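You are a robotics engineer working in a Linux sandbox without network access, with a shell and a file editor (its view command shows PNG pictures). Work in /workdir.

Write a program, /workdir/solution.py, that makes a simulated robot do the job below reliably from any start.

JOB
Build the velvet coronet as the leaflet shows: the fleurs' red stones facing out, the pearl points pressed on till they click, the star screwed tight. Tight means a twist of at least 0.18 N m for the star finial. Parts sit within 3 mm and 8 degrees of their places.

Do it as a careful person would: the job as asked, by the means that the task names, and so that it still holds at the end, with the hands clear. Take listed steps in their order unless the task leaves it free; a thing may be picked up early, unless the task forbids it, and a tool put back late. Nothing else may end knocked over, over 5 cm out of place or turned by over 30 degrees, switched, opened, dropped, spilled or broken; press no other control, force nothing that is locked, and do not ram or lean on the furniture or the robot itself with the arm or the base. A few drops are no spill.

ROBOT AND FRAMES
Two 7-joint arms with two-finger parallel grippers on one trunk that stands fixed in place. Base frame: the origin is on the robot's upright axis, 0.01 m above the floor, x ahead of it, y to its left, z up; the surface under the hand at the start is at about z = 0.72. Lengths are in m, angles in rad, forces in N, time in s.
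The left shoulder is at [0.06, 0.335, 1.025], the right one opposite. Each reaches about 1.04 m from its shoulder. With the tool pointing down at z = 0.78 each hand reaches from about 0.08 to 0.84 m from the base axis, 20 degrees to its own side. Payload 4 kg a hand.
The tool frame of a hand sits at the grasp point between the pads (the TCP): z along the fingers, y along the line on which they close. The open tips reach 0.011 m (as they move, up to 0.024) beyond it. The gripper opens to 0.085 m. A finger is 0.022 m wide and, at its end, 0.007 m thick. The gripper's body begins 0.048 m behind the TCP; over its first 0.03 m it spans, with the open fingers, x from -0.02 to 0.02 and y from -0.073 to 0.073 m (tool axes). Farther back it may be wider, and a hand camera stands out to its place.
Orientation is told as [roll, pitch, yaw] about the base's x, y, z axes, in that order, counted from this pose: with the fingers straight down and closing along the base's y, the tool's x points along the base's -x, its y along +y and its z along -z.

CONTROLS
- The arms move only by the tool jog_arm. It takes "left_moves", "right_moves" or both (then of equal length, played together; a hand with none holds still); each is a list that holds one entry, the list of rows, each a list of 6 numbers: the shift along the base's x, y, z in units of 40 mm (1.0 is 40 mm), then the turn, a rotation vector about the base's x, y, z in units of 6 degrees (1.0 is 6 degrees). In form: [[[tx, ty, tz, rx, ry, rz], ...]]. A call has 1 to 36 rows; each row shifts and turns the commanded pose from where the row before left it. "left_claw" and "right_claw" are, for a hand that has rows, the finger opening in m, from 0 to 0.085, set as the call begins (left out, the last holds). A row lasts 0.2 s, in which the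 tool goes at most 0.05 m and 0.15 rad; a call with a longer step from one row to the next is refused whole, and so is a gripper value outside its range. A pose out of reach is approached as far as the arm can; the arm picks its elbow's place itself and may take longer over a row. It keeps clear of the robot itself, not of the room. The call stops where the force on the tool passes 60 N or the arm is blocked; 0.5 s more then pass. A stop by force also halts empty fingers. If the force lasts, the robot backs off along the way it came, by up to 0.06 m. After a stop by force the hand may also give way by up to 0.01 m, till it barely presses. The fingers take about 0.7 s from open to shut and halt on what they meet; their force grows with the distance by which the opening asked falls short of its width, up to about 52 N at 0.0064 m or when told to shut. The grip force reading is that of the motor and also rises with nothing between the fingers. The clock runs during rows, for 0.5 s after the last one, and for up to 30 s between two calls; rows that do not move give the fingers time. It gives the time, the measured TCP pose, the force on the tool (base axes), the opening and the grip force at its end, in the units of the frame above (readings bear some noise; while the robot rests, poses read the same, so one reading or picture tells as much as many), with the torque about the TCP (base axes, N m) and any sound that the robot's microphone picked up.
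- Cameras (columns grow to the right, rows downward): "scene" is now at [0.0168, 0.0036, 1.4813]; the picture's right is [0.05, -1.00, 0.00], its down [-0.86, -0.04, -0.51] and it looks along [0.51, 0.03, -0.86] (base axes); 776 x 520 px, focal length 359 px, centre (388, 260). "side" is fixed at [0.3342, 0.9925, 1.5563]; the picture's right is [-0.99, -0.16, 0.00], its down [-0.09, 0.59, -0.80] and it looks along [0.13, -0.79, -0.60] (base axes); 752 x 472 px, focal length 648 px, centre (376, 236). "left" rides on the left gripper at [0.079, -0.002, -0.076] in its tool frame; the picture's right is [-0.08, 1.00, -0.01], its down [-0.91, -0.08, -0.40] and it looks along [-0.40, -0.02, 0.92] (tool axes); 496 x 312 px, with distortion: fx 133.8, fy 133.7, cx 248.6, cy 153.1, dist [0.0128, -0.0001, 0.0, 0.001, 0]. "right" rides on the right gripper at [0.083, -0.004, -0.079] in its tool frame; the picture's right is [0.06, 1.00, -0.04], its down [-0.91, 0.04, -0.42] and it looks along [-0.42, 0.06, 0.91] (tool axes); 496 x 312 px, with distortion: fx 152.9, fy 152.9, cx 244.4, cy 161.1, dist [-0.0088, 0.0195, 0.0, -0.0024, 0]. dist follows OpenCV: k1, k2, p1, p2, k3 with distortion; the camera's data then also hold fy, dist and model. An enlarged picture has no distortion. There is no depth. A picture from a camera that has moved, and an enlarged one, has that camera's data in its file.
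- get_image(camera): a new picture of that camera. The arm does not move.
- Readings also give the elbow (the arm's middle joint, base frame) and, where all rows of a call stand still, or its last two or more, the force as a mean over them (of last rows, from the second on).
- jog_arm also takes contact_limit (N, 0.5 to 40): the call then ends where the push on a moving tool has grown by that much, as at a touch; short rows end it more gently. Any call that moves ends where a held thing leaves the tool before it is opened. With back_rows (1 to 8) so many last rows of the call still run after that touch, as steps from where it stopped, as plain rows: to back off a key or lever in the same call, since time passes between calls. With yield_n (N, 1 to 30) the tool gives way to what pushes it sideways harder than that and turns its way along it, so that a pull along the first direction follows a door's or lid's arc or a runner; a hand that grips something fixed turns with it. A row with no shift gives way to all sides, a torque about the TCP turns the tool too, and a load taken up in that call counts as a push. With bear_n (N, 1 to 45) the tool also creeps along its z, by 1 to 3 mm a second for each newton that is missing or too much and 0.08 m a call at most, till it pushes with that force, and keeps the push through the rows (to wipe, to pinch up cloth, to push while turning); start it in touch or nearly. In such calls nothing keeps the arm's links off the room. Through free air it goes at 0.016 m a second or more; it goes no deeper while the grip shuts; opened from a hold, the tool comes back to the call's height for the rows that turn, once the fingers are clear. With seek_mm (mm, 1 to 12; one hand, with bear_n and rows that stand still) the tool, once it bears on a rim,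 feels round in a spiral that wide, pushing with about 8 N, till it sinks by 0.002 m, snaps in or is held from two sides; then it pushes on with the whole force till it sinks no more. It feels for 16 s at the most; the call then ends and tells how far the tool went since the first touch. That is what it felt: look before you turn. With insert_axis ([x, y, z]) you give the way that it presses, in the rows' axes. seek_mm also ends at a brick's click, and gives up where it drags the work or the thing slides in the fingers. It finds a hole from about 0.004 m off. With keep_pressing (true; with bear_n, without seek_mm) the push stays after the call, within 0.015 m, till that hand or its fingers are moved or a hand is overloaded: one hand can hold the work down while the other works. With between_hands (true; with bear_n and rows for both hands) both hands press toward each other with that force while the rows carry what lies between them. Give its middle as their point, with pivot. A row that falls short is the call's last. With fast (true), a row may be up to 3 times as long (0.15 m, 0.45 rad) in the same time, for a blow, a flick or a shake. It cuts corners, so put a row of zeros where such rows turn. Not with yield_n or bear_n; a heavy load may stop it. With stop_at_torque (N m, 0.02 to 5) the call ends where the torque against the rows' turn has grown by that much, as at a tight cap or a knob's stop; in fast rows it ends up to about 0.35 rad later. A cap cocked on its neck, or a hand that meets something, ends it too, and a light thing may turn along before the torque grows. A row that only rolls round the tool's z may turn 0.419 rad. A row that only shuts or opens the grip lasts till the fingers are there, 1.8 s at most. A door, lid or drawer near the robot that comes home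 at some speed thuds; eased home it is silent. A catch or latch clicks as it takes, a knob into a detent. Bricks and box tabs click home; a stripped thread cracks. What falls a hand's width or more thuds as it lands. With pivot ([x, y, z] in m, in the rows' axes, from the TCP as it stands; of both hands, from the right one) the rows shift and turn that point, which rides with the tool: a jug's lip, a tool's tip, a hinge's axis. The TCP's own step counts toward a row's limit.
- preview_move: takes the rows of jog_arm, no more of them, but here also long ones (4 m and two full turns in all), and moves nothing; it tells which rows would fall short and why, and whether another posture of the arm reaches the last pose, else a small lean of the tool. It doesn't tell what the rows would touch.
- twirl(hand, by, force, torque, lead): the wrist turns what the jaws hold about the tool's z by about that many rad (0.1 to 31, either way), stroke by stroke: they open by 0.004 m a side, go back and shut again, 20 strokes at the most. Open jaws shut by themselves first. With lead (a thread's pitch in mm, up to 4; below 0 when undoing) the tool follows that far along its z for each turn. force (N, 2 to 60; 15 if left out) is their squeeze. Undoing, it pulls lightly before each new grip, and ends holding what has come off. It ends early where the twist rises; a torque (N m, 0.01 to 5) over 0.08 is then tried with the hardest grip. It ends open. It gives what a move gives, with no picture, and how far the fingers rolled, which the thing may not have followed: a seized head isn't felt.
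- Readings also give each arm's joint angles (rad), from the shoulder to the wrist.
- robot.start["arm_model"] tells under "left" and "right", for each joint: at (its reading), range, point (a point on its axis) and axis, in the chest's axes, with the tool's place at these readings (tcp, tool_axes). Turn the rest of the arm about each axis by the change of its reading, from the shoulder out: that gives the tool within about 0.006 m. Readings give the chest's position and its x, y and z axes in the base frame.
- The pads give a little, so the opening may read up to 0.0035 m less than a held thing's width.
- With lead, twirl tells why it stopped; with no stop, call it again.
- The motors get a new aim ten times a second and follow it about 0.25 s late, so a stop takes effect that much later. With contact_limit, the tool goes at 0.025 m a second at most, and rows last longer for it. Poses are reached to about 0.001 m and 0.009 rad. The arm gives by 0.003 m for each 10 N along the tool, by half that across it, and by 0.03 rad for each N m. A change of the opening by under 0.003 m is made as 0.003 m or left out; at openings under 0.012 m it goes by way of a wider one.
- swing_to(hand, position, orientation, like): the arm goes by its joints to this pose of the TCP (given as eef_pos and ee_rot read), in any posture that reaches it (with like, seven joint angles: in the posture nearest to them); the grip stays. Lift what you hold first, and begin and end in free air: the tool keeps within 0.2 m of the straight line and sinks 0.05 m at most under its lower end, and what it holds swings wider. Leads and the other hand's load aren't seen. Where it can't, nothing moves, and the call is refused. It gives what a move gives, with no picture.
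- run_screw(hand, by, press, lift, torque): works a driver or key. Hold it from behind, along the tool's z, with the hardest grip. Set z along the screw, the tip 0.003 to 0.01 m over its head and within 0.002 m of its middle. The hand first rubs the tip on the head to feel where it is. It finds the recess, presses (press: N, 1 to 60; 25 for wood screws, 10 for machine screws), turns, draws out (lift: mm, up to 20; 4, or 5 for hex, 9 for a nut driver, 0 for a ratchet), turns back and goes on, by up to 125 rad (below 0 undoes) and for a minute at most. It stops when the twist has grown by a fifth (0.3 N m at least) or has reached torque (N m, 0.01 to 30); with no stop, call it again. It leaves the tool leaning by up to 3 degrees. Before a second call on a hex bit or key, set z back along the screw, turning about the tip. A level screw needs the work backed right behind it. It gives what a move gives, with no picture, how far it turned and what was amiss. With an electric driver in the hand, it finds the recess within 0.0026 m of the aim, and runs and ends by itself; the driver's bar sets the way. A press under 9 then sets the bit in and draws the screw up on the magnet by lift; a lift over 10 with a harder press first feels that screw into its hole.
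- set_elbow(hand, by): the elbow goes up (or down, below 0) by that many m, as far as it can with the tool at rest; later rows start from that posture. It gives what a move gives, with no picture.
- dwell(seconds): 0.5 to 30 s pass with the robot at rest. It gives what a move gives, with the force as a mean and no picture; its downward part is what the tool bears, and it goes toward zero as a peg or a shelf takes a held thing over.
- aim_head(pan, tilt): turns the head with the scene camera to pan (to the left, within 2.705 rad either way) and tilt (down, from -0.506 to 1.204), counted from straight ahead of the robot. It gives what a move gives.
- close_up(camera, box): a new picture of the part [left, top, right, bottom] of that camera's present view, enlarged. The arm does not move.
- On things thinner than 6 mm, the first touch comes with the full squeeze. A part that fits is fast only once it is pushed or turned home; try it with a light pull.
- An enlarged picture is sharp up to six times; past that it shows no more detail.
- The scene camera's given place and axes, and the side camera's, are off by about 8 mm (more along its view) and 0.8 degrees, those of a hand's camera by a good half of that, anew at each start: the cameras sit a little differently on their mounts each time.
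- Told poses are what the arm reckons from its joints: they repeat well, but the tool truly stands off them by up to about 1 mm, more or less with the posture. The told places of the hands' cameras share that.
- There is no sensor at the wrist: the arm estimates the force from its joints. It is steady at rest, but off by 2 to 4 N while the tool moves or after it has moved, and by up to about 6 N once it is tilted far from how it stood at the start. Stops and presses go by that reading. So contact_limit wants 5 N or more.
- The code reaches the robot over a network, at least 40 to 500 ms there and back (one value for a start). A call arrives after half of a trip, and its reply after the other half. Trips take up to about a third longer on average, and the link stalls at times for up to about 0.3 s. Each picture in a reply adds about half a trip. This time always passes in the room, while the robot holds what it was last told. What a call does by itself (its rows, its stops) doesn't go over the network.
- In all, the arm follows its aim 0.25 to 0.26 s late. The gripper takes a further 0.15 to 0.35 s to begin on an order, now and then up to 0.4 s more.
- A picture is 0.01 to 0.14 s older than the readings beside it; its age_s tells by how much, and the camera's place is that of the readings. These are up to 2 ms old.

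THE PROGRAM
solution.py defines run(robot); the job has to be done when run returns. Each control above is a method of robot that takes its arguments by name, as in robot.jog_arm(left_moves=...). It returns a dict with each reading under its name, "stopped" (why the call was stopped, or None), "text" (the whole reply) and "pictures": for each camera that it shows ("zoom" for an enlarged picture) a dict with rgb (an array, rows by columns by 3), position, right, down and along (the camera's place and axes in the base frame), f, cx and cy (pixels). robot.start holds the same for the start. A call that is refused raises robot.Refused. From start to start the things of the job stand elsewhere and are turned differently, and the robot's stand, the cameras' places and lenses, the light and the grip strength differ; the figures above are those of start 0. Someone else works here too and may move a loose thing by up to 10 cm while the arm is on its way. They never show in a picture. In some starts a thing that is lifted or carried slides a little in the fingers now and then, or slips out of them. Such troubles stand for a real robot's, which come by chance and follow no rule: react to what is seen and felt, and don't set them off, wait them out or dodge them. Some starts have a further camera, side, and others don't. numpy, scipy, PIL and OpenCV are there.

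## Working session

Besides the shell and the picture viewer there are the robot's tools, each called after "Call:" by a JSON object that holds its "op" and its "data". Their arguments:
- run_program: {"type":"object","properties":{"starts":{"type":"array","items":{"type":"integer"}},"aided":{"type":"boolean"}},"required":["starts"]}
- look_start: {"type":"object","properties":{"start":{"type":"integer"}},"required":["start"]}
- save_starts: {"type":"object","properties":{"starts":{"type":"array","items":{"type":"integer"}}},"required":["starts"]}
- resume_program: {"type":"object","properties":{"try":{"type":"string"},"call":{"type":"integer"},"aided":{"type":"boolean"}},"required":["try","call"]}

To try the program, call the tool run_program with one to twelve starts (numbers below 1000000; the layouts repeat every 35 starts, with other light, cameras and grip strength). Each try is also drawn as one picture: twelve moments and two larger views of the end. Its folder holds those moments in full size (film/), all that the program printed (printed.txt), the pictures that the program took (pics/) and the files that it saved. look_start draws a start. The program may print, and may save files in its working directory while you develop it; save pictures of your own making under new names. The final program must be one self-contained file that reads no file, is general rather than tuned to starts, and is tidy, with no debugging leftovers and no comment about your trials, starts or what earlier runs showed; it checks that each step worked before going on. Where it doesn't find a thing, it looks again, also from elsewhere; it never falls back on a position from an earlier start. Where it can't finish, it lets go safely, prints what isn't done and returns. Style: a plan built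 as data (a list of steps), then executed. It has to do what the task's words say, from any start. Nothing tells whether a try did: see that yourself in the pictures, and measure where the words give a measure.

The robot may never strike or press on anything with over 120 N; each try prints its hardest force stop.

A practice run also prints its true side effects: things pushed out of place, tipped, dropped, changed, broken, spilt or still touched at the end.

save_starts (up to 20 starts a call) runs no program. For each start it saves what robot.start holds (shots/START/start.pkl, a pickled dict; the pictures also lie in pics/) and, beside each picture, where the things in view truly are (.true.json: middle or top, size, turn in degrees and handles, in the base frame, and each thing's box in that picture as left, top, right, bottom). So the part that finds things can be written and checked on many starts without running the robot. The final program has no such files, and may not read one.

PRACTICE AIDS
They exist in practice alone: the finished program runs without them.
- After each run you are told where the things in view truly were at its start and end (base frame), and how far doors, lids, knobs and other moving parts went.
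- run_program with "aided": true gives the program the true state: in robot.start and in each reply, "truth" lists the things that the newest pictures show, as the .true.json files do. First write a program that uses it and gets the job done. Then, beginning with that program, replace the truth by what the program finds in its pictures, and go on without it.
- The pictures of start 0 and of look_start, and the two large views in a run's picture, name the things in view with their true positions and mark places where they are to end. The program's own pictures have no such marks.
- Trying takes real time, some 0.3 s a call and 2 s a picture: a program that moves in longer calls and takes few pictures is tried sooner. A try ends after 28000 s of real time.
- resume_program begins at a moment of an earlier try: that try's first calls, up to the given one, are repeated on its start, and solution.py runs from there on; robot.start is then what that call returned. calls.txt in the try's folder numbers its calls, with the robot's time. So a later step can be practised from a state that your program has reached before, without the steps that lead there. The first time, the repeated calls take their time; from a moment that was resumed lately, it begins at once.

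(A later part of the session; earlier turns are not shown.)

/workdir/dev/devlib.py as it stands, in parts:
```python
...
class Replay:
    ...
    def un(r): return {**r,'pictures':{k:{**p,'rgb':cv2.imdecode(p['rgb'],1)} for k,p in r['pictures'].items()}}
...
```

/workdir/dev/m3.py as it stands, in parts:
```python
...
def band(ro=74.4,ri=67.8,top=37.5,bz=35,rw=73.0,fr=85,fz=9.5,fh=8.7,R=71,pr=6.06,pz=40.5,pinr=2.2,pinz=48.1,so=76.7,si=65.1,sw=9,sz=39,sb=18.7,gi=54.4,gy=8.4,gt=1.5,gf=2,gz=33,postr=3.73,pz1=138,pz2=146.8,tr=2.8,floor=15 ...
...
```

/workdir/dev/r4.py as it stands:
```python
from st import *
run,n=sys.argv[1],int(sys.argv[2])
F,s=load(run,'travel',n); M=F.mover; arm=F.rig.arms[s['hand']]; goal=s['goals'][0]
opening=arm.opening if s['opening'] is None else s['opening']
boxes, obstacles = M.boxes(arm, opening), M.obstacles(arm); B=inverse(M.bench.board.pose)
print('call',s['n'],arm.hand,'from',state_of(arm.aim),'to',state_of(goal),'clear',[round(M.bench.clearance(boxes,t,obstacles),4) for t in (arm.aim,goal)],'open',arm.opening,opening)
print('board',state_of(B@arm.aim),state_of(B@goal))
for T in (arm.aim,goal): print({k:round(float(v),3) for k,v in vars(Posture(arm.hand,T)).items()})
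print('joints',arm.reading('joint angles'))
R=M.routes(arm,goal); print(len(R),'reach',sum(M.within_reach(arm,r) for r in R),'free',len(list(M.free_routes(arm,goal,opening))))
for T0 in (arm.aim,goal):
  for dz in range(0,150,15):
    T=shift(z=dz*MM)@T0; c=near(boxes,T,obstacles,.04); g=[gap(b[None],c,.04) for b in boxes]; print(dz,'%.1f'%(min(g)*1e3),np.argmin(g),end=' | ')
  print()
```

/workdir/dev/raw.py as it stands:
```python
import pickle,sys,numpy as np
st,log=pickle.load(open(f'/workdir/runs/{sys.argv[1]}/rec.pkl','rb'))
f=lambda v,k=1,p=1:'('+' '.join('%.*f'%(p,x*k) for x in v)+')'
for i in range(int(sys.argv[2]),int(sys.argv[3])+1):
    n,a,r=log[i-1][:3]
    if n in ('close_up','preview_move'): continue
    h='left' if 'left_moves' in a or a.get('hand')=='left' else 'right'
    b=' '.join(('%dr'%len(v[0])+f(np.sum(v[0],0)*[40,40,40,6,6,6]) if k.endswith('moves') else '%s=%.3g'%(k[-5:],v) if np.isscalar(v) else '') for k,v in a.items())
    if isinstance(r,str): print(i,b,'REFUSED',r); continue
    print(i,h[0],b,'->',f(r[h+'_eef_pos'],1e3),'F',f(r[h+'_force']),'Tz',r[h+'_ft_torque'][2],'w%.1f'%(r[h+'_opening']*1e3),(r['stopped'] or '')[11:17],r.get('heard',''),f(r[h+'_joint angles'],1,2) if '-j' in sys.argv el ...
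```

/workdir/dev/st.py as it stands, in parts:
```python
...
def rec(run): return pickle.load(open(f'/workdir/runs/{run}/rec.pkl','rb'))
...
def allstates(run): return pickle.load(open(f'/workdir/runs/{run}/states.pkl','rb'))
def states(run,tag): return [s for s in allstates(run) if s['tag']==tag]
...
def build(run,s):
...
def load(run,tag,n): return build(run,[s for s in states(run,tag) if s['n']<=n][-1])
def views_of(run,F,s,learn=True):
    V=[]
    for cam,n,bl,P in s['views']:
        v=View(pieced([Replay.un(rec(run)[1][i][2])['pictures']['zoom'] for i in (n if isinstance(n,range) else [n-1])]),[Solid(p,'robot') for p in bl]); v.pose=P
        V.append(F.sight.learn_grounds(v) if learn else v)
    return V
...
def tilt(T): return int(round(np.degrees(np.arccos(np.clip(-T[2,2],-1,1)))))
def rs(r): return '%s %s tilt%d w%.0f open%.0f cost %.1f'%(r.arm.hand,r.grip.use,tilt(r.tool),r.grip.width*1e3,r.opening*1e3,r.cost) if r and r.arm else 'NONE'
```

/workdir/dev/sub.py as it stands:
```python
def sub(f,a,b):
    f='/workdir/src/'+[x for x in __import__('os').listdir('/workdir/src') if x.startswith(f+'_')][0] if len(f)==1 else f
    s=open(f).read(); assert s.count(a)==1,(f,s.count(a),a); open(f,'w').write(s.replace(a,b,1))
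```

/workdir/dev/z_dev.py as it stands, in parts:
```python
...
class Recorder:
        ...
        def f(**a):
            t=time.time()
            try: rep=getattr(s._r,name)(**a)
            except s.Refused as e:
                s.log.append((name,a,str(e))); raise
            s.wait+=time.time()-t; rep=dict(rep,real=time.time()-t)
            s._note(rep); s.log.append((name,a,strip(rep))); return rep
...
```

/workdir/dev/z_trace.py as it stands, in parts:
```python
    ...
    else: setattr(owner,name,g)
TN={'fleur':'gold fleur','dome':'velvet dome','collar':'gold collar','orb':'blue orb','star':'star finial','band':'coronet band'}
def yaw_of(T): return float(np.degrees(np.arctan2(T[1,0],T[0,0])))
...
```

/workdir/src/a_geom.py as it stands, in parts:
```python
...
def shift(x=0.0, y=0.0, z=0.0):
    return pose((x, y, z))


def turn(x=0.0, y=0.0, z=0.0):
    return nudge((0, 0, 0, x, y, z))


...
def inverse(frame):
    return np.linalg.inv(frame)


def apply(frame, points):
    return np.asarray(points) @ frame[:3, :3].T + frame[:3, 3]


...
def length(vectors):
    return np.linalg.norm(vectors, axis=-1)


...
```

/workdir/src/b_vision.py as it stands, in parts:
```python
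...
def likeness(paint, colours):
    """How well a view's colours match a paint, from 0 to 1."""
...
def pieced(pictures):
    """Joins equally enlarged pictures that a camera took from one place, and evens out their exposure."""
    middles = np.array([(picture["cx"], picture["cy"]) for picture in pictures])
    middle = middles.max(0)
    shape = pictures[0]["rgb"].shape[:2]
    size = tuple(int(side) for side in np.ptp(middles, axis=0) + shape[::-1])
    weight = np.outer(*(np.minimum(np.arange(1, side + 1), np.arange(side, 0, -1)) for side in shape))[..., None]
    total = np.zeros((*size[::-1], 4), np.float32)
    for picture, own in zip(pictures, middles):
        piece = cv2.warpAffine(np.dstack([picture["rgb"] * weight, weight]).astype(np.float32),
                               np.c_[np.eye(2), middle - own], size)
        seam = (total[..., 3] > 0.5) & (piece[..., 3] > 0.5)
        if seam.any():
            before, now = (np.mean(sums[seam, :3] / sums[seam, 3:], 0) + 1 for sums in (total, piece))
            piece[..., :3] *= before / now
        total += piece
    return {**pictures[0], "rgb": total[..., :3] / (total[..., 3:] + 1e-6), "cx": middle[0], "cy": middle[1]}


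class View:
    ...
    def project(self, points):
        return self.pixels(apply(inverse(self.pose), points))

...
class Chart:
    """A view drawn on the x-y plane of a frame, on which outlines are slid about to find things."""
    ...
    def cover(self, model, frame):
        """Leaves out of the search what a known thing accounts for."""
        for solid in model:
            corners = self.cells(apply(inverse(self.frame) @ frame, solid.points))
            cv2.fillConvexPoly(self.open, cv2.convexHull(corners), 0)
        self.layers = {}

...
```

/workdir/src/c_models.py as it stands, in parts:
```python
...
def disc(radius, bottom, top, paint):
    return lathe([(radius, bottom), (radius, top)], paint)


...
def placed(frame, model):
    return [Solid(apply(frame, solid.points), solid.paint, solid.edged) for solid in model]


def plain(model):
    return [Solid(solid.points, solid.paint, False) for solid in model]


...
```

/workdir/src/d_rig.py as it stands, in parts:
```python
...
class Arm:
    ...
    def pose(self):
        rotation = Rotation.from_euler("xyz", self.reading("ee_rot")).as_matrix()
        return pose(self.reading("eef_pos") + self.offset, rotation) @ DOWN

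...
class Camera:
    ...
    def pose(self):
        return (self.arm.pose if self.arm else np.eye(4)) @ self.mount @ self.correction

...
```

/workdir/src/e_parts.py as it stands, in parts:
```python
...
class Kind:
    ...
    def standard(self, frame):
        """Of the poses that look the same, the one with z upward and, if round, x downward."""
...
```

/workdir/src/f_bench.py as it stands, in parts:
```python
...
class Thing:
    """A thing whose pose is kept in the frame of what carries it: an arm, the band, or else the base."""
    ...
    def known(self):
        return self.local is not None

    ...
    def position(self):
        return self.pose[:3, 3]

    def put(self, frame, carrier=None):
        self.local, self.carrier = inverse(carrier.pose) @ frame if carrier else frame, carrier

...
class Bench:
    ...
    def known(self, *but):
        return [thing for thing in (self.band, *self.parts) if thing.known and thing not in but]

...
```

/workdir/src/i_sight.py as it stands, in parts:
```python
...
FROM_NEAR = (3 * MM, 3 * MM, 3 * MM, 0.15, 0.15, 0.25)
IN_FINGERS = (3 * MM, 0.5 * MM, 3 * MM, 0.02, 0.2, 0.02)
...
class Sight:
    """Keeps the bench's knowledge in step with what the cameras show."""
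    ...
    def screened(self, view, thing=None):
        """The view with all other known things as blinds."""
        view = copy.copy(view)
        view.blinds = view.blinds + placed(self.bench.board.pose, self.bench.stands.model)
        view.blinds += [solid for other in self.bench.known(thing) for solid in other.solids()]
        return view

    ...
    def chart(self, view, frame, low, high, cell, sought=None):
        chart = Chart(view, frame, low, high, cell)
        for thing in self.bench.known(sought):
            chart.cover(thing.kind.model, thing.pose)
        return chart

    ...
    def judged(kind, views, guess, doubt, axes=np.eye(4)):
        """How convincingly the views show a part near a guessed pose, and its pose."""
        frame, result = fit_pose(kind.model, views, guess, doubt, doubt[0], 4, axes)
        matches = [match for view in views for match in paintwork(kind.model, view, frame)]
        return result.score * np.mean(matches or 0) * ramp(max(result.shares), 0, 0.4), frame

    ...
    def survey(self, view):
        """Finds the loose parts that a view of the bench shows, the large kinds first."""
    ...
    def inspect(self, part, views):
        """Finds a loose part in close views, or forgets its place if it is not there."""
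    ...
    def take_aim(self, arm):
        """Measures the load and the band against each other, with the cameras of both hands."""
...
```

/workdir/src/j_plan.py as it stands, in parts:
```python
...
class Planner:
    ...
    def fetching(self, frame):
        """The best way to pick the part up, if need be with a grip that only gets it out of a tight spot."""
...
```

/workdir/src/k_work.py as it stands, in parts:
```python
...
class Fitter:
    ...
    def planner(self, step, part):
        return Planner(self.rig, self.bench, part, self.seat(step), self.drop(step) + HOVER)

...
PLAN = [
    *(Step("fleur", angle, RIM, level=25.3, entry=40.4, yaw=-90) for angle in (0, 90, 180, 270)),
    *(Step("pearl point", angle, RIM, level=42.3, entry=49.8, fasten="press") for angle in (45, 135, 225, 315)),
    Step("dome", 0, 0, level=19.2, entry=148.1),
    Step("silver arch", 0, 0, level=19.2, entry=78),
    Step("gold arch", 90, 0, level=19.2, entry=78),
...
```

```bash
cd /workdir/dev && export OMP_NUM_THREADS=1; SRC=/workdir/bak/src026 python3 r4.py 026_start45 337; python3 raw.py 026_start45 328 360 | cut -c1-210; grep -E "^(33[0-9]|34[0-9]|35[0-9]) " ../runs/026_start45/calls.txt | awk '{printf "%s:%s ",$1,$4}'; python3 raw.py 026_start72 451 457 | cut -c1-220
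```

```text
call 337 right from [ 0.331  0.348  0.847  0.114 -0.238 -2.713] to [ 0.458  0.154  0.98   0.233  0.126 -1.074] clear [np.float64(0.0061), 0.0021] open 0.0168 0.0168
board [-0.212 -0.076  0.118  0.258  0.056 -1.373] [ 0.005  0.003  0.251 -0.069  0.256  0.265]
{'stretch': 0.683, 'bend': 1.137, 'swing': 0.213, 'sure': 1.0, 'roll': -0.916, 'twist': -0.703}
{'stretch': 0.652, 'bend': 1.348, 'swing': -0.262, 'sure': 1.0, 'roll': 1.36, 'twist': 1.097}
joints [ 1.265  1.066 -0.012  0.768  0.223  1.134 -0.916]
106 reach 60 free 0
0 17.9 20 | 15 15.1 19 | 30 9.8 19 | 45 3.9 19 | 60 3.3 19 | 75 -3.4 19 | 90 -3.5 19 | 105 -5.2 19 | 120 -5.2 19 | 135 -11.9 19 | 
0 2.1 20 | 15 16.6 20 | 30 31.1 20 | 45 40.0 0 | 60 40.0 0 | 75 40.0 0 | 90 40.0 0 | 105 40.0 0 | 120 40.0 0 | 135 40.0 0 | 
330 r 20r(-12.8 -1.2 -13.7 -2.6 35.1 -131.3) -> (301.8 236.4 867.5) F (-0.2 -0.3 0.6) Tz -0.14 w27.5   
333 r 8r(19.8 106.3 -11.0 -9.1 -34.4 21.0) _claw=0.0309 -> (320.9 342.4 855.6) F (-0.7 0.4 0.7) Tz 0.02 w30.7   
335 r 9r(9.6 4.9 -38.3 0.0 0.0 -0.1) limit=10 -> (331.6 347.3 817.6) F (-1.1 -1.6 1.4) Tz 0.07 w30.7   
336 r 3r(0.0 0.0 0.0 0.0 0.0 0.0) _claw=0 -> (331.4 347.0 817.7) F (-2.0 -0.9 0.8) Tz 0.09 w16.8   
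337 r 4r(0.0 0.0 30.0 0.0 0.0 0.0) -> (331.2 346.6 847.2) F (-0.4 -0.3 -0.6) Tz 0.07 w16.8   
338 r 8r(0.2 -0.9 232.6 -0.0 0.1 0.1) limit=15 -> (335.1 356.9 1004.2) F (-2.2 -1.5 -2.0) Tz -0.08 w16.8 row 7   
340 r 15r(120.1 -190.7 -23.9 0.7 0.2 3.8) -> (454.7 165.4 978.3) F (0.2 -0.5 -0.7) Tz -0.03 w16.8   
342 r 29r(-90.8 137.3 -142.0 5.8 20.9 91.9) -> (363.2 302.7 836.0) F (-0.8 -0.9 1.0) Tz -0.02 w16.8   
344 r 2r(-0.5 -2.0 0.6 0.1 -0.1 0.2) -> (363.3 300.2 837.7) F (0.0 0.9 0.4) Tz -0.04 w16.8   
346 r 2r(-0.5 -1.2 0.1 0.1 -0.1 0.1) -> (362.7 298.7 836.0) F (0.5 1.2 0.6) Tz 0.07 w16.8   
347 r 7r(-0.4 -0.8 -20.7 0.1 -0.1 0.1) limit=10 -> (361.5 298.8 817.7) F (-1.2 0.0 5.1) Tz 0.14 w16.8   
348 r 1r(0.0 2.6 1.0 -0.1 0.1 -0.2) -> (362.4 300.3 817.8) F (0.2 -1.2 3.4) Tz 0.13 w16.8   
349 r 3r(0.0 0.0 0.0 0.0 0.0 0.0) _claw=0.0309 -> (362.2 300.6 816.5) F (1.0 -0.3 2.2) Tz 0.13 w30.5   
350 r 4r(5.3 -9.0 38.6 0.0 0.0 0.0) -> (366.4 291.3 855.9) F (-0.6 0.0 0.1) Tz -0.08 w30.5   
352 r 23r(13.6 -710.5 224.1 -19.0 2.6 -88.8) -> (380.2 -419.1 1079.9) F (-0.8 -0.4 0.4) Tz 0.05 w30.5   
354 l 8r(66.4 -58.6 -198.1 0.1 0.1 0.0) -> (447.7 365.0 887.9) F (0.4 0.1 2.4) Tz 0.16 w28.0   
356 l 2r(-0.5 -1.0 -1.9 0.7 -0.0 -0.2) -> (448.1 364.2 885.9) F (0.3 -3.0 4.2) Tz 0.16 w28.0   
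358 l 2r(-0.6 -0.8 -1.3 0.6 -0.1 -0.2) -> (447.3 363.5 885.1) F (-0.8 -3.4 2.8) Tz -0.01 w28.0   
360 l 2r(-0.4 -0.6 -1.1 0.4 0.0 -0.0) -> (446.8 362.1 883.4) F (0.6 -3.3 1.7) Tz 0.1 w28.0   
330:jog_arm 331:close_up 332:preview_move 333:jog_arm 334:close_up 335:jog_arm 336:jog_arm 337:jog_arm 338:jog_arm 339:preview_move 340:jog_arm 341:preview_move 342:jog_arm 343:preview_move 344:jog_arm 345:preview_move 346:jog_arm 347:jog_arm 348:jog_arm 349:jog_arm 350:jog_arm 351:preview_move 352:jog_arm 353:preview_move 354:jog_arm 355:preview_move 356:jog_arm 357:preview_move 358:jog_arm 359:preview_move 451 l 4r(0.0 0.0 30.0 0.0 0.0 0.0) -> (602.5 199.0 883.5) F (0.9 -0.8 0.1) Tz -0.04 w13.6   
453 l 18r(-145.6 -175.9 65.5 0.1 0.5 -91.1) -> (457.0 23.1 954.3) F (2.2 0.7 10.4) Tz 0.01 w13.6   
455 l 2r(0.1 0.0 -1.8 0.0 -0.1 -0.0) -> (457.7 22.7 953.9) F (1.2 0.5 11.4) Tz -0.04 w13.6   
457 l 14r(-35.8 217.6 -76.4 0.0 -0.1 5.1) -> (421.3 241.0 869.9) F (1.3 1.3 -0.2) Tz -0.02 w13.6   
```

```bash
cd /workdir && cat src/h_setup.py | sed -n 1,166p | grep -n "park\|swing" ; cd dev && cat > d1.py <<'EOF'
from st import *
ims=[]
for run,k in (('026_start49',6),('026_start51',6)):
    F,s=build(run,states(run,'dropped')[k]); V=views_of(run,F,s); b=F.bench
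    for v in V[:2]:
        px=v.project(apply(b.band.pose,b.band.kind.cloud*(1.5,1.5,.6))); lo=np.maximum(px.min(0),0).astype(int); hi=px.max(0).astype(int)
        c=v.colours[lo[1]:hi[1],lo[0]:hi[0]]
        ims.append(np.vstack([cv2.resize(c[...,:3],(380,340)),cv2.resize(np.dstack([c[...,3]*255]*3),(380,340))]))
cv2.imwrite('/workdir/view/a.png',np.hstack(ims)[...,::-1])
EOF
OMP_NUM_THREADS=1 python3 d1.py
```

```text
110:    mover.park(arm)
149:        swing_aside(arm)[ WARN:0@11.534] global loadsave.cpp:1063 imwrite_ Unsupported depth image for selected encoder is fallbacked to CV_8U.
```

View /workdir/view/a.png

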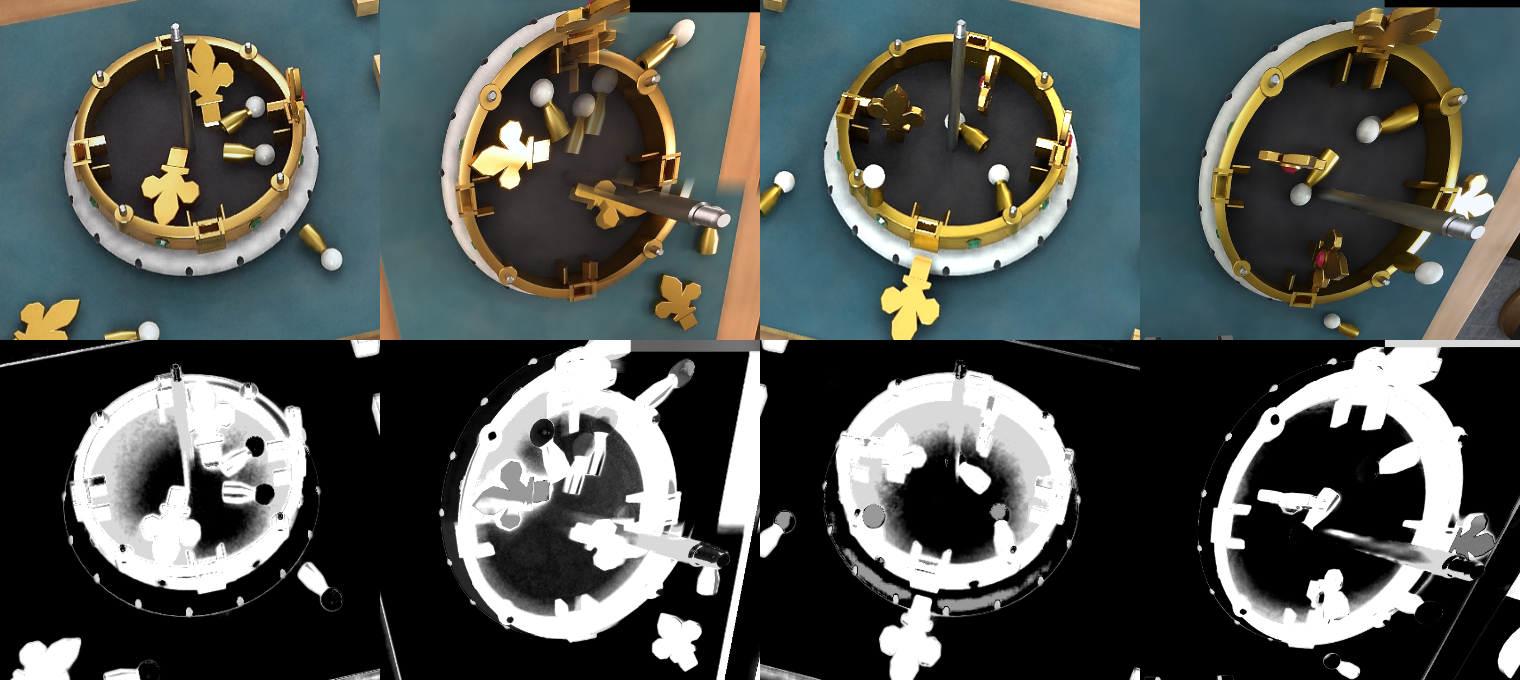

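```bash
cd /workdir/dev && OMP_NUM_THREADS=1 python3 - <<'EOF'
from st import *
run='026_start49'; s=states(run,'dropped')[6]
for key in s['views'][:3]:
    for i in key[1]:
        n,a,r=rec(run)[1][i]; p=Replay.un(r)['pictures']['zoom']; print(a['camera'],a['box'],p['rgb'].shape[:2],p['f'],p['cx'],p['cy'],np.round(p['along'],3))
EOF
sed -n 85,166p ../src/h_setup.py
```

```text
scene [68, 141, 264, 272] (520, 776) 1442.1 1266.9 471.8 [ 0.534 -0.016 -0.845]
scene [68, 270, 264, 401] (520, 776) 1442.1 1266.9 -38.9 [ 0.534 -0.017 -0.845]
scene [262, 141, 458, 272] (520, 776) 1442.1 498.9 471.8 [ 0.534 -0.017 -0.845]
scene [262, 270, 458, 401] (520, 776) 1442.1 498.9 -38.9 [ 0.534 -0.017 -0.845]
scene [456, 141, 652, 272] (520, 776) 1442.1 -269.2 471.8 [ 0.534 -0.017 -0.845]
scene [456, 270, 652, 401] (520, 776) 1442.1 -269.2 -38.9 [ 0.534 -0.017 -0.845]
left [211, 0, 373, 102] (312, 496) 584.3 130.1 489.7 [ 0.01   0.399 -0.917]
left [211, 99, 373, 201] (312, 496) 592.3 129.5 190.2 [ 0.01   0.398 -0.917]
left [334, 0, 496, 102] (312, 496) 513.0 -211.1 467.9 [ 0.01   0.398 -0.917]
left [334, 99, 496, 201] (312, 496) 566.7 -236.3 190.0 [ 0.01   0.398 -0.917]
left [0, 0, 161, 102] (312, 496) 461.1 715.1 452.7 [ 0.011  0.398 -0.918]
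left [0, 98, 161, 200] (312, 496) 548.7 757.5 192.7 [ 0.011  0.398 -0.918]
left [138, 0, 299, 102] (312, 496) 582.2 354.3 489.5 [ 0.01   0.398 -0.918]
left [138, 98, 299, 200] (312, 496) 591.5 354.3 193.4 [ 0.01   0.398 -0.917]
            furnish(rig, bench, view)
            return bench
    raise Trouble("the band is nowhere to be seen")


def band_sightings(rig, bench, arm):
    """Views of the band from tool poses that differ as much as they can, each with the band's pose in it."""
    mover = Mover(rig, bench)
    spots = mover.lookouts(arm, apply(bench.band.pose, (0, 0, 0.04)), 0.26)
    marks = [apply(inverse(spot), bench.band.position) for spot in spots]
    traits = np.array([np.r_[spot[:3, 0], 2 * spot[:3, 2], 5 * spot[:3, 3], 5 * mark] for spot, mark in zip(spots, marks)])
    chosen = [0][:len(spots)]
    while len(chosen) < min(6, len(spots)):
        chosen.append(length(traits[:, None] - traits[chosen]).min(1).argmax())
    sightings = []
    for spot in sorted((spots[index] for index in chosen), key=lambda tool: -Posture(arm.hand, tool).roll):
        try:
            mover.travel(arm, spot, opening=WIDE_OPEN)
        except Trouble:
            continue
        view = arm.camera.look(apply(bench.band.pose, disc(0.1, 0.01, 0.04, "band").points))
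        band, score = find_band(bench.band.kind, view, bench.band.pose, 0.12, np.arange(-0.024, 0.03, 0.012))
        if score > 0.25:
            sightings.append((arm.hand, view, band))
            bench.band.put(shift(*(band - bench.band.pose)[:2, 3]) @ bench.band.pose)
    mover.park(arm)
    return sightings


def calibrate(rig, rough, sightings):
    """Fits the cameras' mounts, the arms' offsets and the band's pose and size to all the sightings."""
    model, names = rough.band.kind.model, list(rig.cameras)
    doubt = np.r_[upright(0.03, 0.015, 0.05), 0.04, [0.5 * MM] * 3, ([0.008] * 3 + [0.015] * 3) * 3]

    def correction(values, name):
        return nudge(values[10 + 6 * names.index(name):])

    def offset(values, name):
        return values[7:10] * SIDE.get(name, 0)

    def place(name, view):
        return lambda values: (inverse(pose(offset(values, name)) @ view.told @ correction(values, name))
                               @ moved(rough.band.pose, values) @ scaled(1 + values[6]))

    def misses(values):
        marks = lathe([(0.07, 0.04)], "band", 4).points
        return np.concatenate([values / doubt] + [
            (view.pixels(apply(place(name, view)(values), marks)) - view.project(apply(band, marks))).ravel()
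            for name, view, band in sightings])

    start = least_squares(misses, 0 * doubt, x_scale=doubt, loss="soft_l1", f_scale=2).x
    result = fit([(model, view, place(name, view)) for name, view, _ in sightings], doubt, 2 * MM, start)
    if result.score < 0.25:
        raise Trouble("the cameras do not agree on the band")
    for name, camera in rig.cameras.items():
        camera.correction = correction(result.values, name)
    for hand, arm in rig.arms.items():
        arm.correct(offset(result.values, hand))
    return moved(rough.band.pose, result.values), rough.size * (1 + result.values[6])


def take_bearings(rig, names):
    """Finds the band, board and furniture, and trues up the cameras. Gives the bench and a view of it all."""
    for arm in rig.arms.values():
        swing_aside(arm)
    rough = first_sight(rig)
    before = rough.band.position
    sightings = [sighting for arm in rig.arms.values() for sighting in band_sightings(rig, rough, arm)]
    if any(sum(name == hand for name, _, _ in sightings) < 4 for hand in HANDS):
        raise Trouble("the hands' cameras have not seen the band well enough")
    overview = rig.cameras["scene"].look(survey_points(rough.board.pose), (3, 2))
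    band = find_band(rough.band.kind, overview, rough.band.pose, 0.06, (-0.03, 0, 0.03))[0]
    if length(overview.on_level(overview.project(band[:3, 3]), before[2]) - before) > 3 * MM:
        raise Trouble("the band has moved")
    band, size = calibrate(rig, rough, [*sightings, ("scene", overview, band)])
    rig.cameras["scene"].corrected(overview)
    bench = Bench(band, rough.board.pose, size, names)
    board = find_board(bench.board.kind, overview, band)[0]
    board[:3, 3] = overview.on_level(overview.project(board[:3, 3]), band[2, 3])
    bench.board.put(board)
    furnish(rig, bench, overview)
    return bench, overview
```

```bash
cd /workdir/dev && OMP_NUM_THREADS=1 python3 - <<'EOF'
from st import *
import glob
def show(tag,st):
    o=[]
    for c in ('left','right','scene'):
        p=st['pictures'][c]
        if 'dist' in p:
            d=np.array(p['dist']); 
            e=[(1+d[0]*r*r+d[1]*r**4+d[4]*r**6-1)*r*p['f'] for r in (0.7,1.1)] if len(d)==5 else d
            if c=='scene' or len(d)!=5 or max(map(abs,e))>10: o.append('%s f%.0f %s %s'%(c[0],p['f'],p.get('model'),np.round(e,2)))
    if o: print(tag,*o)
for i in range(20): show(i,pickle.load(open(f'/workdir/shots/{i}/start.pkl','rb')))
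show('49',rec('026_start49')[0]); print({k:v for k,v in rec('026_start49')[0]['pictures']['left'].items() if k!='rgb'})
EOF
```

```text
17 r f194 radial [ -2.94 -12.07]
{'position': array([0.355, 0.142, 1.129]), 'right': array([-0.008,  1.   , -0.014]), 'down': array([0.918, 0.013, 0.397]), 'along': array([ 0.397, -0.009, -0.918]), 'f': 193.5, 'cx': 253.1, 'cy': 161.3, 'fy': 193.8, 'dist': array([ 0.009, -0.016, -0.   ,  0.001,  0.   ]), 'model': 'radial', 'age_s': 0.031}
```

```bash
cd /workdir/dev && cat > e26.py <<'EOF'
from sub import sub
sub('b','''    """Joins equally enlarged pictures that a camera took from one place, and evens out their exposure."""
    middles = np.array([(picture["cx"], picture["cy"]) for picture in pictures])
    middle = middles.max(0)
    shape = pictures[0]["rgb"].shape[:2]
    size = tuple(int(side) for side in np.ptp(middles, axis=0) + shape[::-1])
''','''    """Joins enlarged pictures that a camera took from one place, and evens out their exposure."""
    zooms = np.array([[pictures[0]["f"] / picture["f"]] for picture in pictures])
    middles = zooms * [(picture["cx"], picture["cy"]) for picture in pictures]
    middle, shape = middles.max(0), pictures[0]["rgb"].shape[:2]
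    size = tuple(int(side) for side in (middle - middles + zooms * shape[::-1]).max(0))
''')
sub('b','for picture, own in zip(pictures, middles):','for picture, zoom, own in zip(pictures, zooms, middles):')
sub('b','np.c_[np.eye(2), middle - own], size)','np.c_[zoom * np.eye(2), middle - own + (zoom - 1) / 2], size)')
sub('i','''        chart = Chart(view, frame, low, high, cell)
        for thing in self.bench.known(sought):
            chart.cover(thing.kind.model, thing.pose)
''','''        """A chart with the known things left out, all but the band's base, on which a part may have fallen."""
        chart = Chart(view, frame, low, high, cell)
        for thing in self.bench.known(sought):
            chart.cover([solid for solid in thing.kind.model if solid.paint != "fur"], thing.pose)
''')
EOF
python3 e26.py; cat > d2.py <<'EOF'
from st import *
TN={'fleur':'gold fleur','dome':'velvet dome','collar':'gold collar','orb':'blue orb','star':'star finial'}
for run in sys.argv[1:]:
  run='026_start'+run; S=states(run,'dropped')
  for s in ([S[2],S[6],S[7]] if len(S)==8 else [S[2],S[-1]] if len(S)>3 else S[-1:]):
    F,s=build(run,s); b=F.bench
    lost=[p for p in b.parts if not p.known or p.local[2,3]==-1 or (p.carrier is b.band and p.position[2]<0)]
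    for p in lost: p.put(None)
    V=views_of(run,F,s)
    def vs(p):
        if not p.known: return 'MISS'
        c=[t for t in s['truth'] if t['name']==TN.get(p.kind.name,p.kind.name)]
        q=apply(p.pose,(p.kind.corners.min(0)+p.kind.corners.max(0))/2); r=length((q-b.band.position)[:2])/b.mm
        if not c: return 'r%.0f ?'%r
        t=min(c,key=lambda t:length(t['centre']-q))
        return 'r%.0f e%.0f t%d/%d'%(r,length(q-t['centre'])*1e3,180-tilt(p.pose),t['tilt'])
    s['truth']=rec(run)[1][s['views'][0][1][2]][2]['truth']+s['truth']
    F.sight.survey(V[0]); print(run[9:],*['%s:%s'%(p.kind.name[:2],vs(p)) for p in lost],sep=' | ')
    for v in V[1:3]: F.sight.survey(v)
    o=[]
    for p in lost:
        if p.known and length((p.position-b.band.position)[:2])<.13:
            F.sight.inspect(p,V[1:3]); st=next(x for x in PLAN if x.name==p.kind.name)
            o.append('%s:%s %s'%(p.kind.name[:2],vs(p),rs(F.planner(st,p).fetching(p.kind.standard(p.pose))) if p.known else ''))
        else: o.append('%s:%s'%(p.kind.name[:2],vs(p)))
    print('   ->',*o,sep=' | ',flush=True)
EOF
export OMP_NUM_THREADS=1; (timeout 550 python3 d2.py 49 50 53 54 35 38 > /tmp/a.log 2>&1 &  timeout 550 python3 d2.py 51 72 36 39 40 45 > /tmp/b.log 2>&1; wait); cat /tmp/a.log /tmp/b.log
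```

```text
49 | fl:r152 e90 t2/0 | fl:r148 e2 t91/90 | fl:r150 e29 t5/90
   -> | fl:r37 e1 t90/90 right shift tilt20 w18 open32 cost 12.0 | fl:r148 e2 t91/90 | fl:r150 e29 t5/90
49 | fl:r34 e3 t83/90 | fl:r149 e2 t91/90 | fl:r150 e29 t4/90 | pe:r130 e1 t87/88 | pe:r55 e17 t88/88 | pe:r61 e20 t88/88 | pe:r109 e1 t88/88
   -> | fl:r35 e2 t91/90 right pass tilt16 w18 open32 cost 11.6 | fl:r149 e2 t91/90 | fl:r44 e2 t66/67 right shift tilt16 w38 open42 cost 14.1 | pe:r129 e1 t87/88 right pass tilt3 w12 open26 cost 4.3 | pe:r41 e1 t86/88 right pass tilt11 w12 open20 cost 5.3 | pe:r41 e1 t89/88 left shift tilt20 w14 open18 cost 31.1 | pe:r109 e1 t88/88 left shift tilt0 w14 open28 cost 10.3
49 | fl:r57 e34 t5/90 | fl:r152 e90 t2/0 | fl:r149 e2 t92/90 | pe:r129 e1 t88/88 | pe:r61 e20 t88/88 | pe:r108 e1 t89/88 | pe:r56 e17 t88/88 | do:MISS
   -> | fl:r35 e2 t89/90 right shift tilt10 w38 open42 cost 11.9 | fl:r152 e90 t2/0 | fl:r149 e2 t92/90 | pe:r129 e1 t89/88 right pass tilt1 w12 open26 cost 4.2 | pe:r41 e0 t87/88 right pass tilt12 w12 open16 cost 6.2 | pe:r109 e1 t91/88 left shift tilt0 w14 open28 cost 10.3 | pe:r40 e1 t86/88 right shift tilt12 w14 open18 cost 23.8 | do:MISS
50 | fl:r57 e2 t7/0 | fl:r17 e1 t1/0 | fl:r32 e1 t90/90
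   -> | fl:r57 e1 t1/0 right fit tilt14 w4 open18 cost 6.5 | fl:r17 e1 t0/0 left shift tilt20 w8 open22 cost 12.1 | fl:r32 e1 t90/90 NONE
50 | fl:r56 e1 t7/0 | fl:r17 e1 t1/0 | fl:r32 e1 t90/90 | pe:r358 e1 t88/88 | pe:r115 e1 t87/88 | pe:r117 e0 t88/88 | pe:r19 e1 t0/0
   -> | fl:r56 e1 t1/0 right fit tilt14 w4 open18 cost 6.6 | fl:r17 e1 t0/0 left shift tilt20 w8 open22 cost 12.0 | fl:r32 e1 t91/90 NONE | pe:r358 e1 t88/88 | pe:r115 e1 t89/88 left pass tilt1 w12 open20 cost 4.4 | pe:r117 e0 t88/88 right shift tilt0 w14 open28 cost 10.5 | pe:r19 e1 t0/0 right fit tilt15 w14 open28 cost 2.9
50 | fl:r57 e2 t4/0 | fl:r17 e1 t1/0 | fl:r32 e1 t90/90 | pe:r358 e1 t87/88 | pe:r115 e0 t87/88 | pe:r117 e0 t88/88 | pe:r30 e23 t88/0 | do:r153 e1 t152/153
   -> | fl:r56 e1 t1/0 right fit tilt14 w4 open18 cost 6.5 | fl:r17 e1 t0/0 left shift tilt20 w8 open22 cost 12.5 | fl:r32 e1 t90/90 NONE | pe:r358 e1 t87/88 | pe:r115 e0 t88/88 left pass tilt2 w12 open20 cost 4.4 | pe:r118 e1 t89/88 right shift tilt0 w14 open28 cost 10.9 | pe:r19 e1 t0/0 right fit tilt15 w14 open28 cost 3.0 | do:r153 e1 t152/153
53 | do:r126 e1 t77/72
   -> | do:MISS 
54 | si:r173 e1 t79/79 | go:r92 e2 t100/100
   -> | si:r173 e1 t79/79 | go:r92 e2 t100/100 left pass tilt25 w5 open19 cost 4.9
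35 | co:r108 e1 t3/0 | or:r196 e2 t1/112 | st:r59 e95 t1/7
   -> | co:r108 e2 t2/0 right fit tilt2 w30 open38 cost 2.4 | or:r197 e1 t68/112 | st:r137 e169 t100/7
38 | co:r99 e1 t7/0 | or:r227 e2 t2/68 | st:r178 e6 t1/72
   -> | co:r99 e1 t3/0 left fit tilt3 w30 open38 cost 2.6 | or:r227 e2 t2/68 | st:r178 e6 t1/72
51 | fl:r36 e1 t2/0 | fl:r105 e5 t95/106 | fl:r37 e0 t0/0
   -> | fl:r36 e1 t1/0 right fit tilt1 w4 open18 cost 5.5 | fl:r108 e1 t106/106 right shift tilt0 w39 open43 cost 11.3 | fl:r37 e1 t0/0 left fit tilt0 w4 open18 cost 5.2
51 | fl:r36 e1 t2/0 | fl:r106 e5 t94/106 | fl:r37 e1 t0/0 | pe:r46 e1 t88/88 | pe:r13 e1 t87/88 | pe:r120 e0 t87/88 | pe:r63 e25 t1/0
   -> | fl:r36 e1 t1/0 right fit tilt1 w4 open18 cost 5.4 | fl:r108 e2 t104/106 right shift tilt0 w39 open53 cost 11.1 | fl:r37 e1 t0/0 left fit tilt0 w4 open18 cost 5.2 | pe:r47 e0 t88/88 right shift tilt41 w14 open22 cost 16.9 | pe:r13 e1 t85/88 right shift tilt20 w35 open39 cost 15.5 | pe:r120 e0 t89/88 right pass tilt1 w12 open20 cost 4.2 | pe:r79 e50 t2/0 NONE
51 | fl:MISS | fl:r370 e314 t6/0 | fl:r105 e5 t95/106 | pe:r79 e45 t65/88 | pe:r47 e0 t87/88 | pe:r120 e0 t87/88 | pe:r63 e25 t2/0 | do:r45 e74 t4/1
   -> | fl:MISS  | fl:r370 e314 t6/0 | fl:r109 e6 t105/106 right shift tilt0 w39 open53 cost 10.6 | pe:r79 e44 t10/88 NONE | pe:r120 e1 t83/88 right pass tilt8 w12 open26 cost 4.7 | pe:r78 e69 t65/88 NONE | pe:r78 e73 t7/88 NONE | do:MISS
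72 | si:MISS | go:r68 e1 t32/32
   -> | si:MISS | go:r68 e1 t33/32 left fit tilt33 w14 open28 cost 1.2
36 | co:r279 e274 t1/110 | or:r100 e53 t1/0 | st:r124 e1 t100/100
   -> | co:r280 e273 t2/110 | or:r69 e1 t0/0 left shift tilt40 w32 open36 cost 28.8 | st:r123 e2 t102/100 right pass tilt13 w19 open33 cost 4.8
39 | co:r390 e446 t70/105 | or:MISS | st:r105 e1 t100/100
   -> | co:r390 e446 t70/105 | or:MISS | st:r104 e1 t98/100 right pass tilt10 w20 open28 cost 5.7
40 | co:r176 e0 t1/0 | or:MISS | st:r162 e1 t98/100
   -> | co:r176 e0 t1/0 | or:r148 e100 t1/48 | st:r162 e1 t98/100
45 | co:r217 e346 t65/0 | or:r336 e1 t1/0 | st:r156 e107 t1/55
   -> | co:r217 e346 t65/0 | or:r336 e1 t1/0 | st:r155 e108 t99/55
```

```bash
cd /workdir/dev && cat > d3.py <<'EOF'
from st import *
TN={'fleur':'gold fleur','dome':'velvet dome','collar':'gold collar','orb':'blue orb','star':'star finial'}
R=[]
_r=Sight.ranked
def ranked(S,kind,*a,**k):
    S.last=_r(S,kind,*a,**k); S.all+=S.last; return S.last
Sight.ranked=ranked
for run in sys.argv[2:]:
  run='026_start'+run; S=states(run,'dropped')
  for s in ([S[1],S[5]] if len(S)>3 else S[:1]+S[2:]):
    for vi in (0,1,3):
      F,s=build(run,s); b=F.bench; F.sight.all=[]
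      if vi>=len(s['views']): continue
      lost=[p for p in b.parts if not p.known or not p.carrier or p.position[2]<0]
      if vi: lost=[p for p in lost if p.carrier or not p.known]
      for p in lost: p.put(None)
      extra=[Thing(b.kinds[n]) for n in b.kinds]; b.parts+=extra
      v=views_of(run,F,dict(views=s['views'][vi:vi+1]))[0]
      truth=[t for i in s['views'][0][1] for t in rec(run)[1][i][2]['truth']]+s['truth']
      F.sight.survey(v)
      for p in lost+extra:
        if not p.known: continue
        c=[t for t in truth if t['name']==TN.get(p.kind.name,p.kind.name)]
        e=min([length(t['centre']-p.position) for t in c] or [1])
        m=max(m for m,f in F.sight.all if np.allclose(f[:3,:3],p.pose[:3,:3]))
        R.append((run,s['n'],vi,p.kind.name,e,m,apply(inverse(b.board.pose),p.position)*1e3))
  pickle.dump(R,open(sys.argv[1],'wb'))
EOF
export OMP_NUM_THREADS=1; (timeout 570 python3 d3.py /tmp/a.pkl 49 35 50 53 54 38 > /tmp/a.log 2>&1 &  timeout 570 python3 d3.py /tmp/b.pkl 51 36 72 39 40 45 > /tmp/b.log 2>&1; wait); cat /tmp/a.log /tmp/b.log; cat > d4.py <<'EOF'
import pickle,numpy as np
R=pickle.load(open('/tmp/a.pkl','rb'))+pickle.load(open('/tmp/b.pkl','rb'))
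for k in sorted({r[3] for r in R}):
  for hand in (0,1):
    T=sorted(r[5] for r in R if r[3]==k and (r[2]>0)==hand and r[4]<.01); P=sorted((r[5] for r in R if r[3]==k and (r[2]>0)==hand and r[4]>=.01),reverse=True)
    print(k,hand,'true',len(T),np.round(T[:6],2),'med %.2f'%np.median(T or 0),'phantom',len(P),np.round(P[:8],2))
EOF
python3 d4.py
```

```text
collar 0 true 3 [0.56 0.56 0.72] med 0.56 phantom 14 [0.44 0.43 0.42 0.42 0.28 0.28 0.27 0.26]
collar 1 true 1 [0.58] med 0.58 phantom 14 [0.43 0.43 0.41 0.33 0.3  0.28 0.25 0.23]
dome 0 true 4 [0.45 0.45 0.54 0.55] med 0.50 phantom 0 []
dome 1 true 0 [] med 0.00 phantom 2 [0.38 0.31]
fleur 0 true 9 [0.22 0.22 0.24 0.28 0.35 0.38] med 0.35 phantom 7 [0.23 0.23 0.2  0.19 0.18 0.17 0.17]
fleur 1 true 18 [0.18 0.21 0.21 0.21 0.21 0.23] med 0.35 phantom 10 [0.31 0.26 0.25 0.24 0.23 0.22 0.21 0.21]
gold arch 0 true 5 [0.61 0.62 0.64 0.7  0.7 ] med 0.64 phantom 0 []
gold arch 1 true 0 [] med 0.00 phantom 0 []
orb 0 true 8 [0.26 0.33 0.33 0.35 0.35 0.37] med 0.35 phantom 1 [0.54]
orb 1 true 2 [0.56 0.59] med 0.57 phantom 1 [0.19]
pearl point 0 true 14 [0.28 0.34 0.46 0.5  0.5  0.54] med 0.62 phantom 11 [0.73 0.56 0.54 0.26 0.26 0.25 0.25 0.24]
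pearl point 1 true 6 [0.22 0.44 0.5  0.55 0.74 0.77] med 0.52 phantom 20 [0.54 0.47 0.29 0.29 0.29 0.29 0.28 0.28]
silver arch 0 true 4 [0.39 0.4  0.46 0.46] med 0.43 phantom 0 []
silver arch 1 true 0 [] med 0.00 phantom 0 []
star 0 true 8 [0.3  0.36 0.41 0.51 0.52 0.53] med 0.52 phantom 10 [0.29 0.21 0.21 0.2  0.19 0.19 0.19 0.18]
star 1 true 1 [0.5] med 0.50 phantom 13 [0.39 0.33 0.31 0.27 0.23 0.23 0.22 0.22]
```

```bash
cd /workdir/dev && cat > f1.py <<'EOF'
from st import *
import glob
out={}
def both(S,tag,p,views,doubt,axes=np.eye(4)):
    V=[S.screened(v,p) for v in views]
    a,b=(S.judged(p.kind,V,p.pose@turn(z=z),doubt,axes)[0] for z in (0,np.pi))
    out.setdefault(tag,[]).append((round(b/a,2),round(a,2),run[1:3]+'_'+run[9:],s['n']))
def m(S,arm,views): both(S,'measure',arm.load,views,np.multiply(IN_FINGERS,.6),arm.pose)
Sight.measure=m
for d in sorted(glob.glob('/workdir/runs/'+sys.argv[1])):
    run=d.split('/')[-1]
    for s0 in allstates(run):
        if s0['tag']=='insert' and s0['step']<4:
            F,s=build(run,s0); it=iter(rec(run)[1][s['n']-4:s['n']])
            F.rig.robot.close_up=lambda **k:Replay.un(next(it)[2])
            F.sight.take_aim(s['reach'].arm)
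        if s0['tag'] in('sees_in_place','confirm') and s0['part']<4:
            F,s=build(run,s0); both(F.sight,s['tag'],F.bench.parts[s['part']],views_of(run,F,s,s['tag']=='confirm'),FROM_NEAR)
    rec.cache_clear()
for k,v in out.items():
    v.sort(reverse=True); print(k,len(v),'median %.2f'%np.median([x[0] for x in v]),'merit',np.percentile([x[1] for x in v],[0,10,50]),*['%.2f(%.2f %s %d)'%x for x in v[:6]])
EOF
cat > e27.py <<'EOF'
from sub import sub
sub('b','''    if paint == "velvet":''','''    if paint == "bare":
        return 1 - likeness("red", colours)
    if paint == "velvet":''')
sub('c','''            *placed(shift(z=30.2) @ turn(x=-np.pi / 2), stone)]''','''            *placed(shift(z=30.2) @ turn(x=-np.pi / 2), stone + plain([disc(4, -2, -1.9, "bare")]))]''')
EOF
export OMP_NUM_THREADS=1; cp -r ../src /tmp/src_old; python3 e27.py; (SRC=/tmp/src_old timeout 570 python3 f1.py '02[36]_start*' > /tmp/a.log 2>&1 &  timeout 570 python3 f1.py '02[36]_start*' > /tmp/b.log 2>&1; wait); cat /tmp/a.log /tmp/b.log
```

```text
confirm 99 median 0.60 merit [0.14  0.308 0.41 ] 2.16(0.14 26_35 158) 0.92(0.32 23_18 93) 0.90(0.30 23_18 64) 0.85(0.28 23_18 159) 0.73(0.29 26_54 154) 0.72(0.43 23_14 91)
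measure 87 median 0.59 merit [0.12  0.326 0.42 ] 2.45(0.12 26_35 180) 1.21(0.39 23_47 158) 1.10(0.40 26_40 73) 1.09(0.34 26_39 73) 1.06(0.38 23_44 102) 0.99(0.45 26_39 131)
sees_in_place 89 median 0.52 merit [0.13  0.308 0.39 ] 1.81(0.13 26_35 187) 1.64(0.30 26_35 203) 0.89(0.31 26_35 145) 0.88(0.32 26_40 80) 0.80(0.33 23_48 139) 0.80(0.28 23_19 111)
confirm 99 median 0.60 merit [0.14 0.33 0.42] 2.35(0.14 26_35 158) 0.97(0.33 23_18 64) 0.91(0.36 23_18 93) 0.81(0.32 23_18 159) 0.76(0.38 26_39 120) 0.73(0.39 26_40 120)
measure 87 median 0.60 merit [0.12 0.35 0.43] 2.39(0.12 26_35 180) 0.99(0.37 26_53 161) 0.97(0.37 23_44 102) 0.94(0.40 23_47 158) 0.84(0.47 23_6 160) 0.84(0.44 23_14 102)
sees_in_place 89 median 0.55 merit [0.1   0.328 0.4  ] 2.63(0.10 26_35 187) 1.90(0.25 26_35 203) 0.89(0.34 26_35 145) 0.84(0.30 23_19 111) 0.78(0.40 23_37 80) 0.73(0.34 26_40 80)
```

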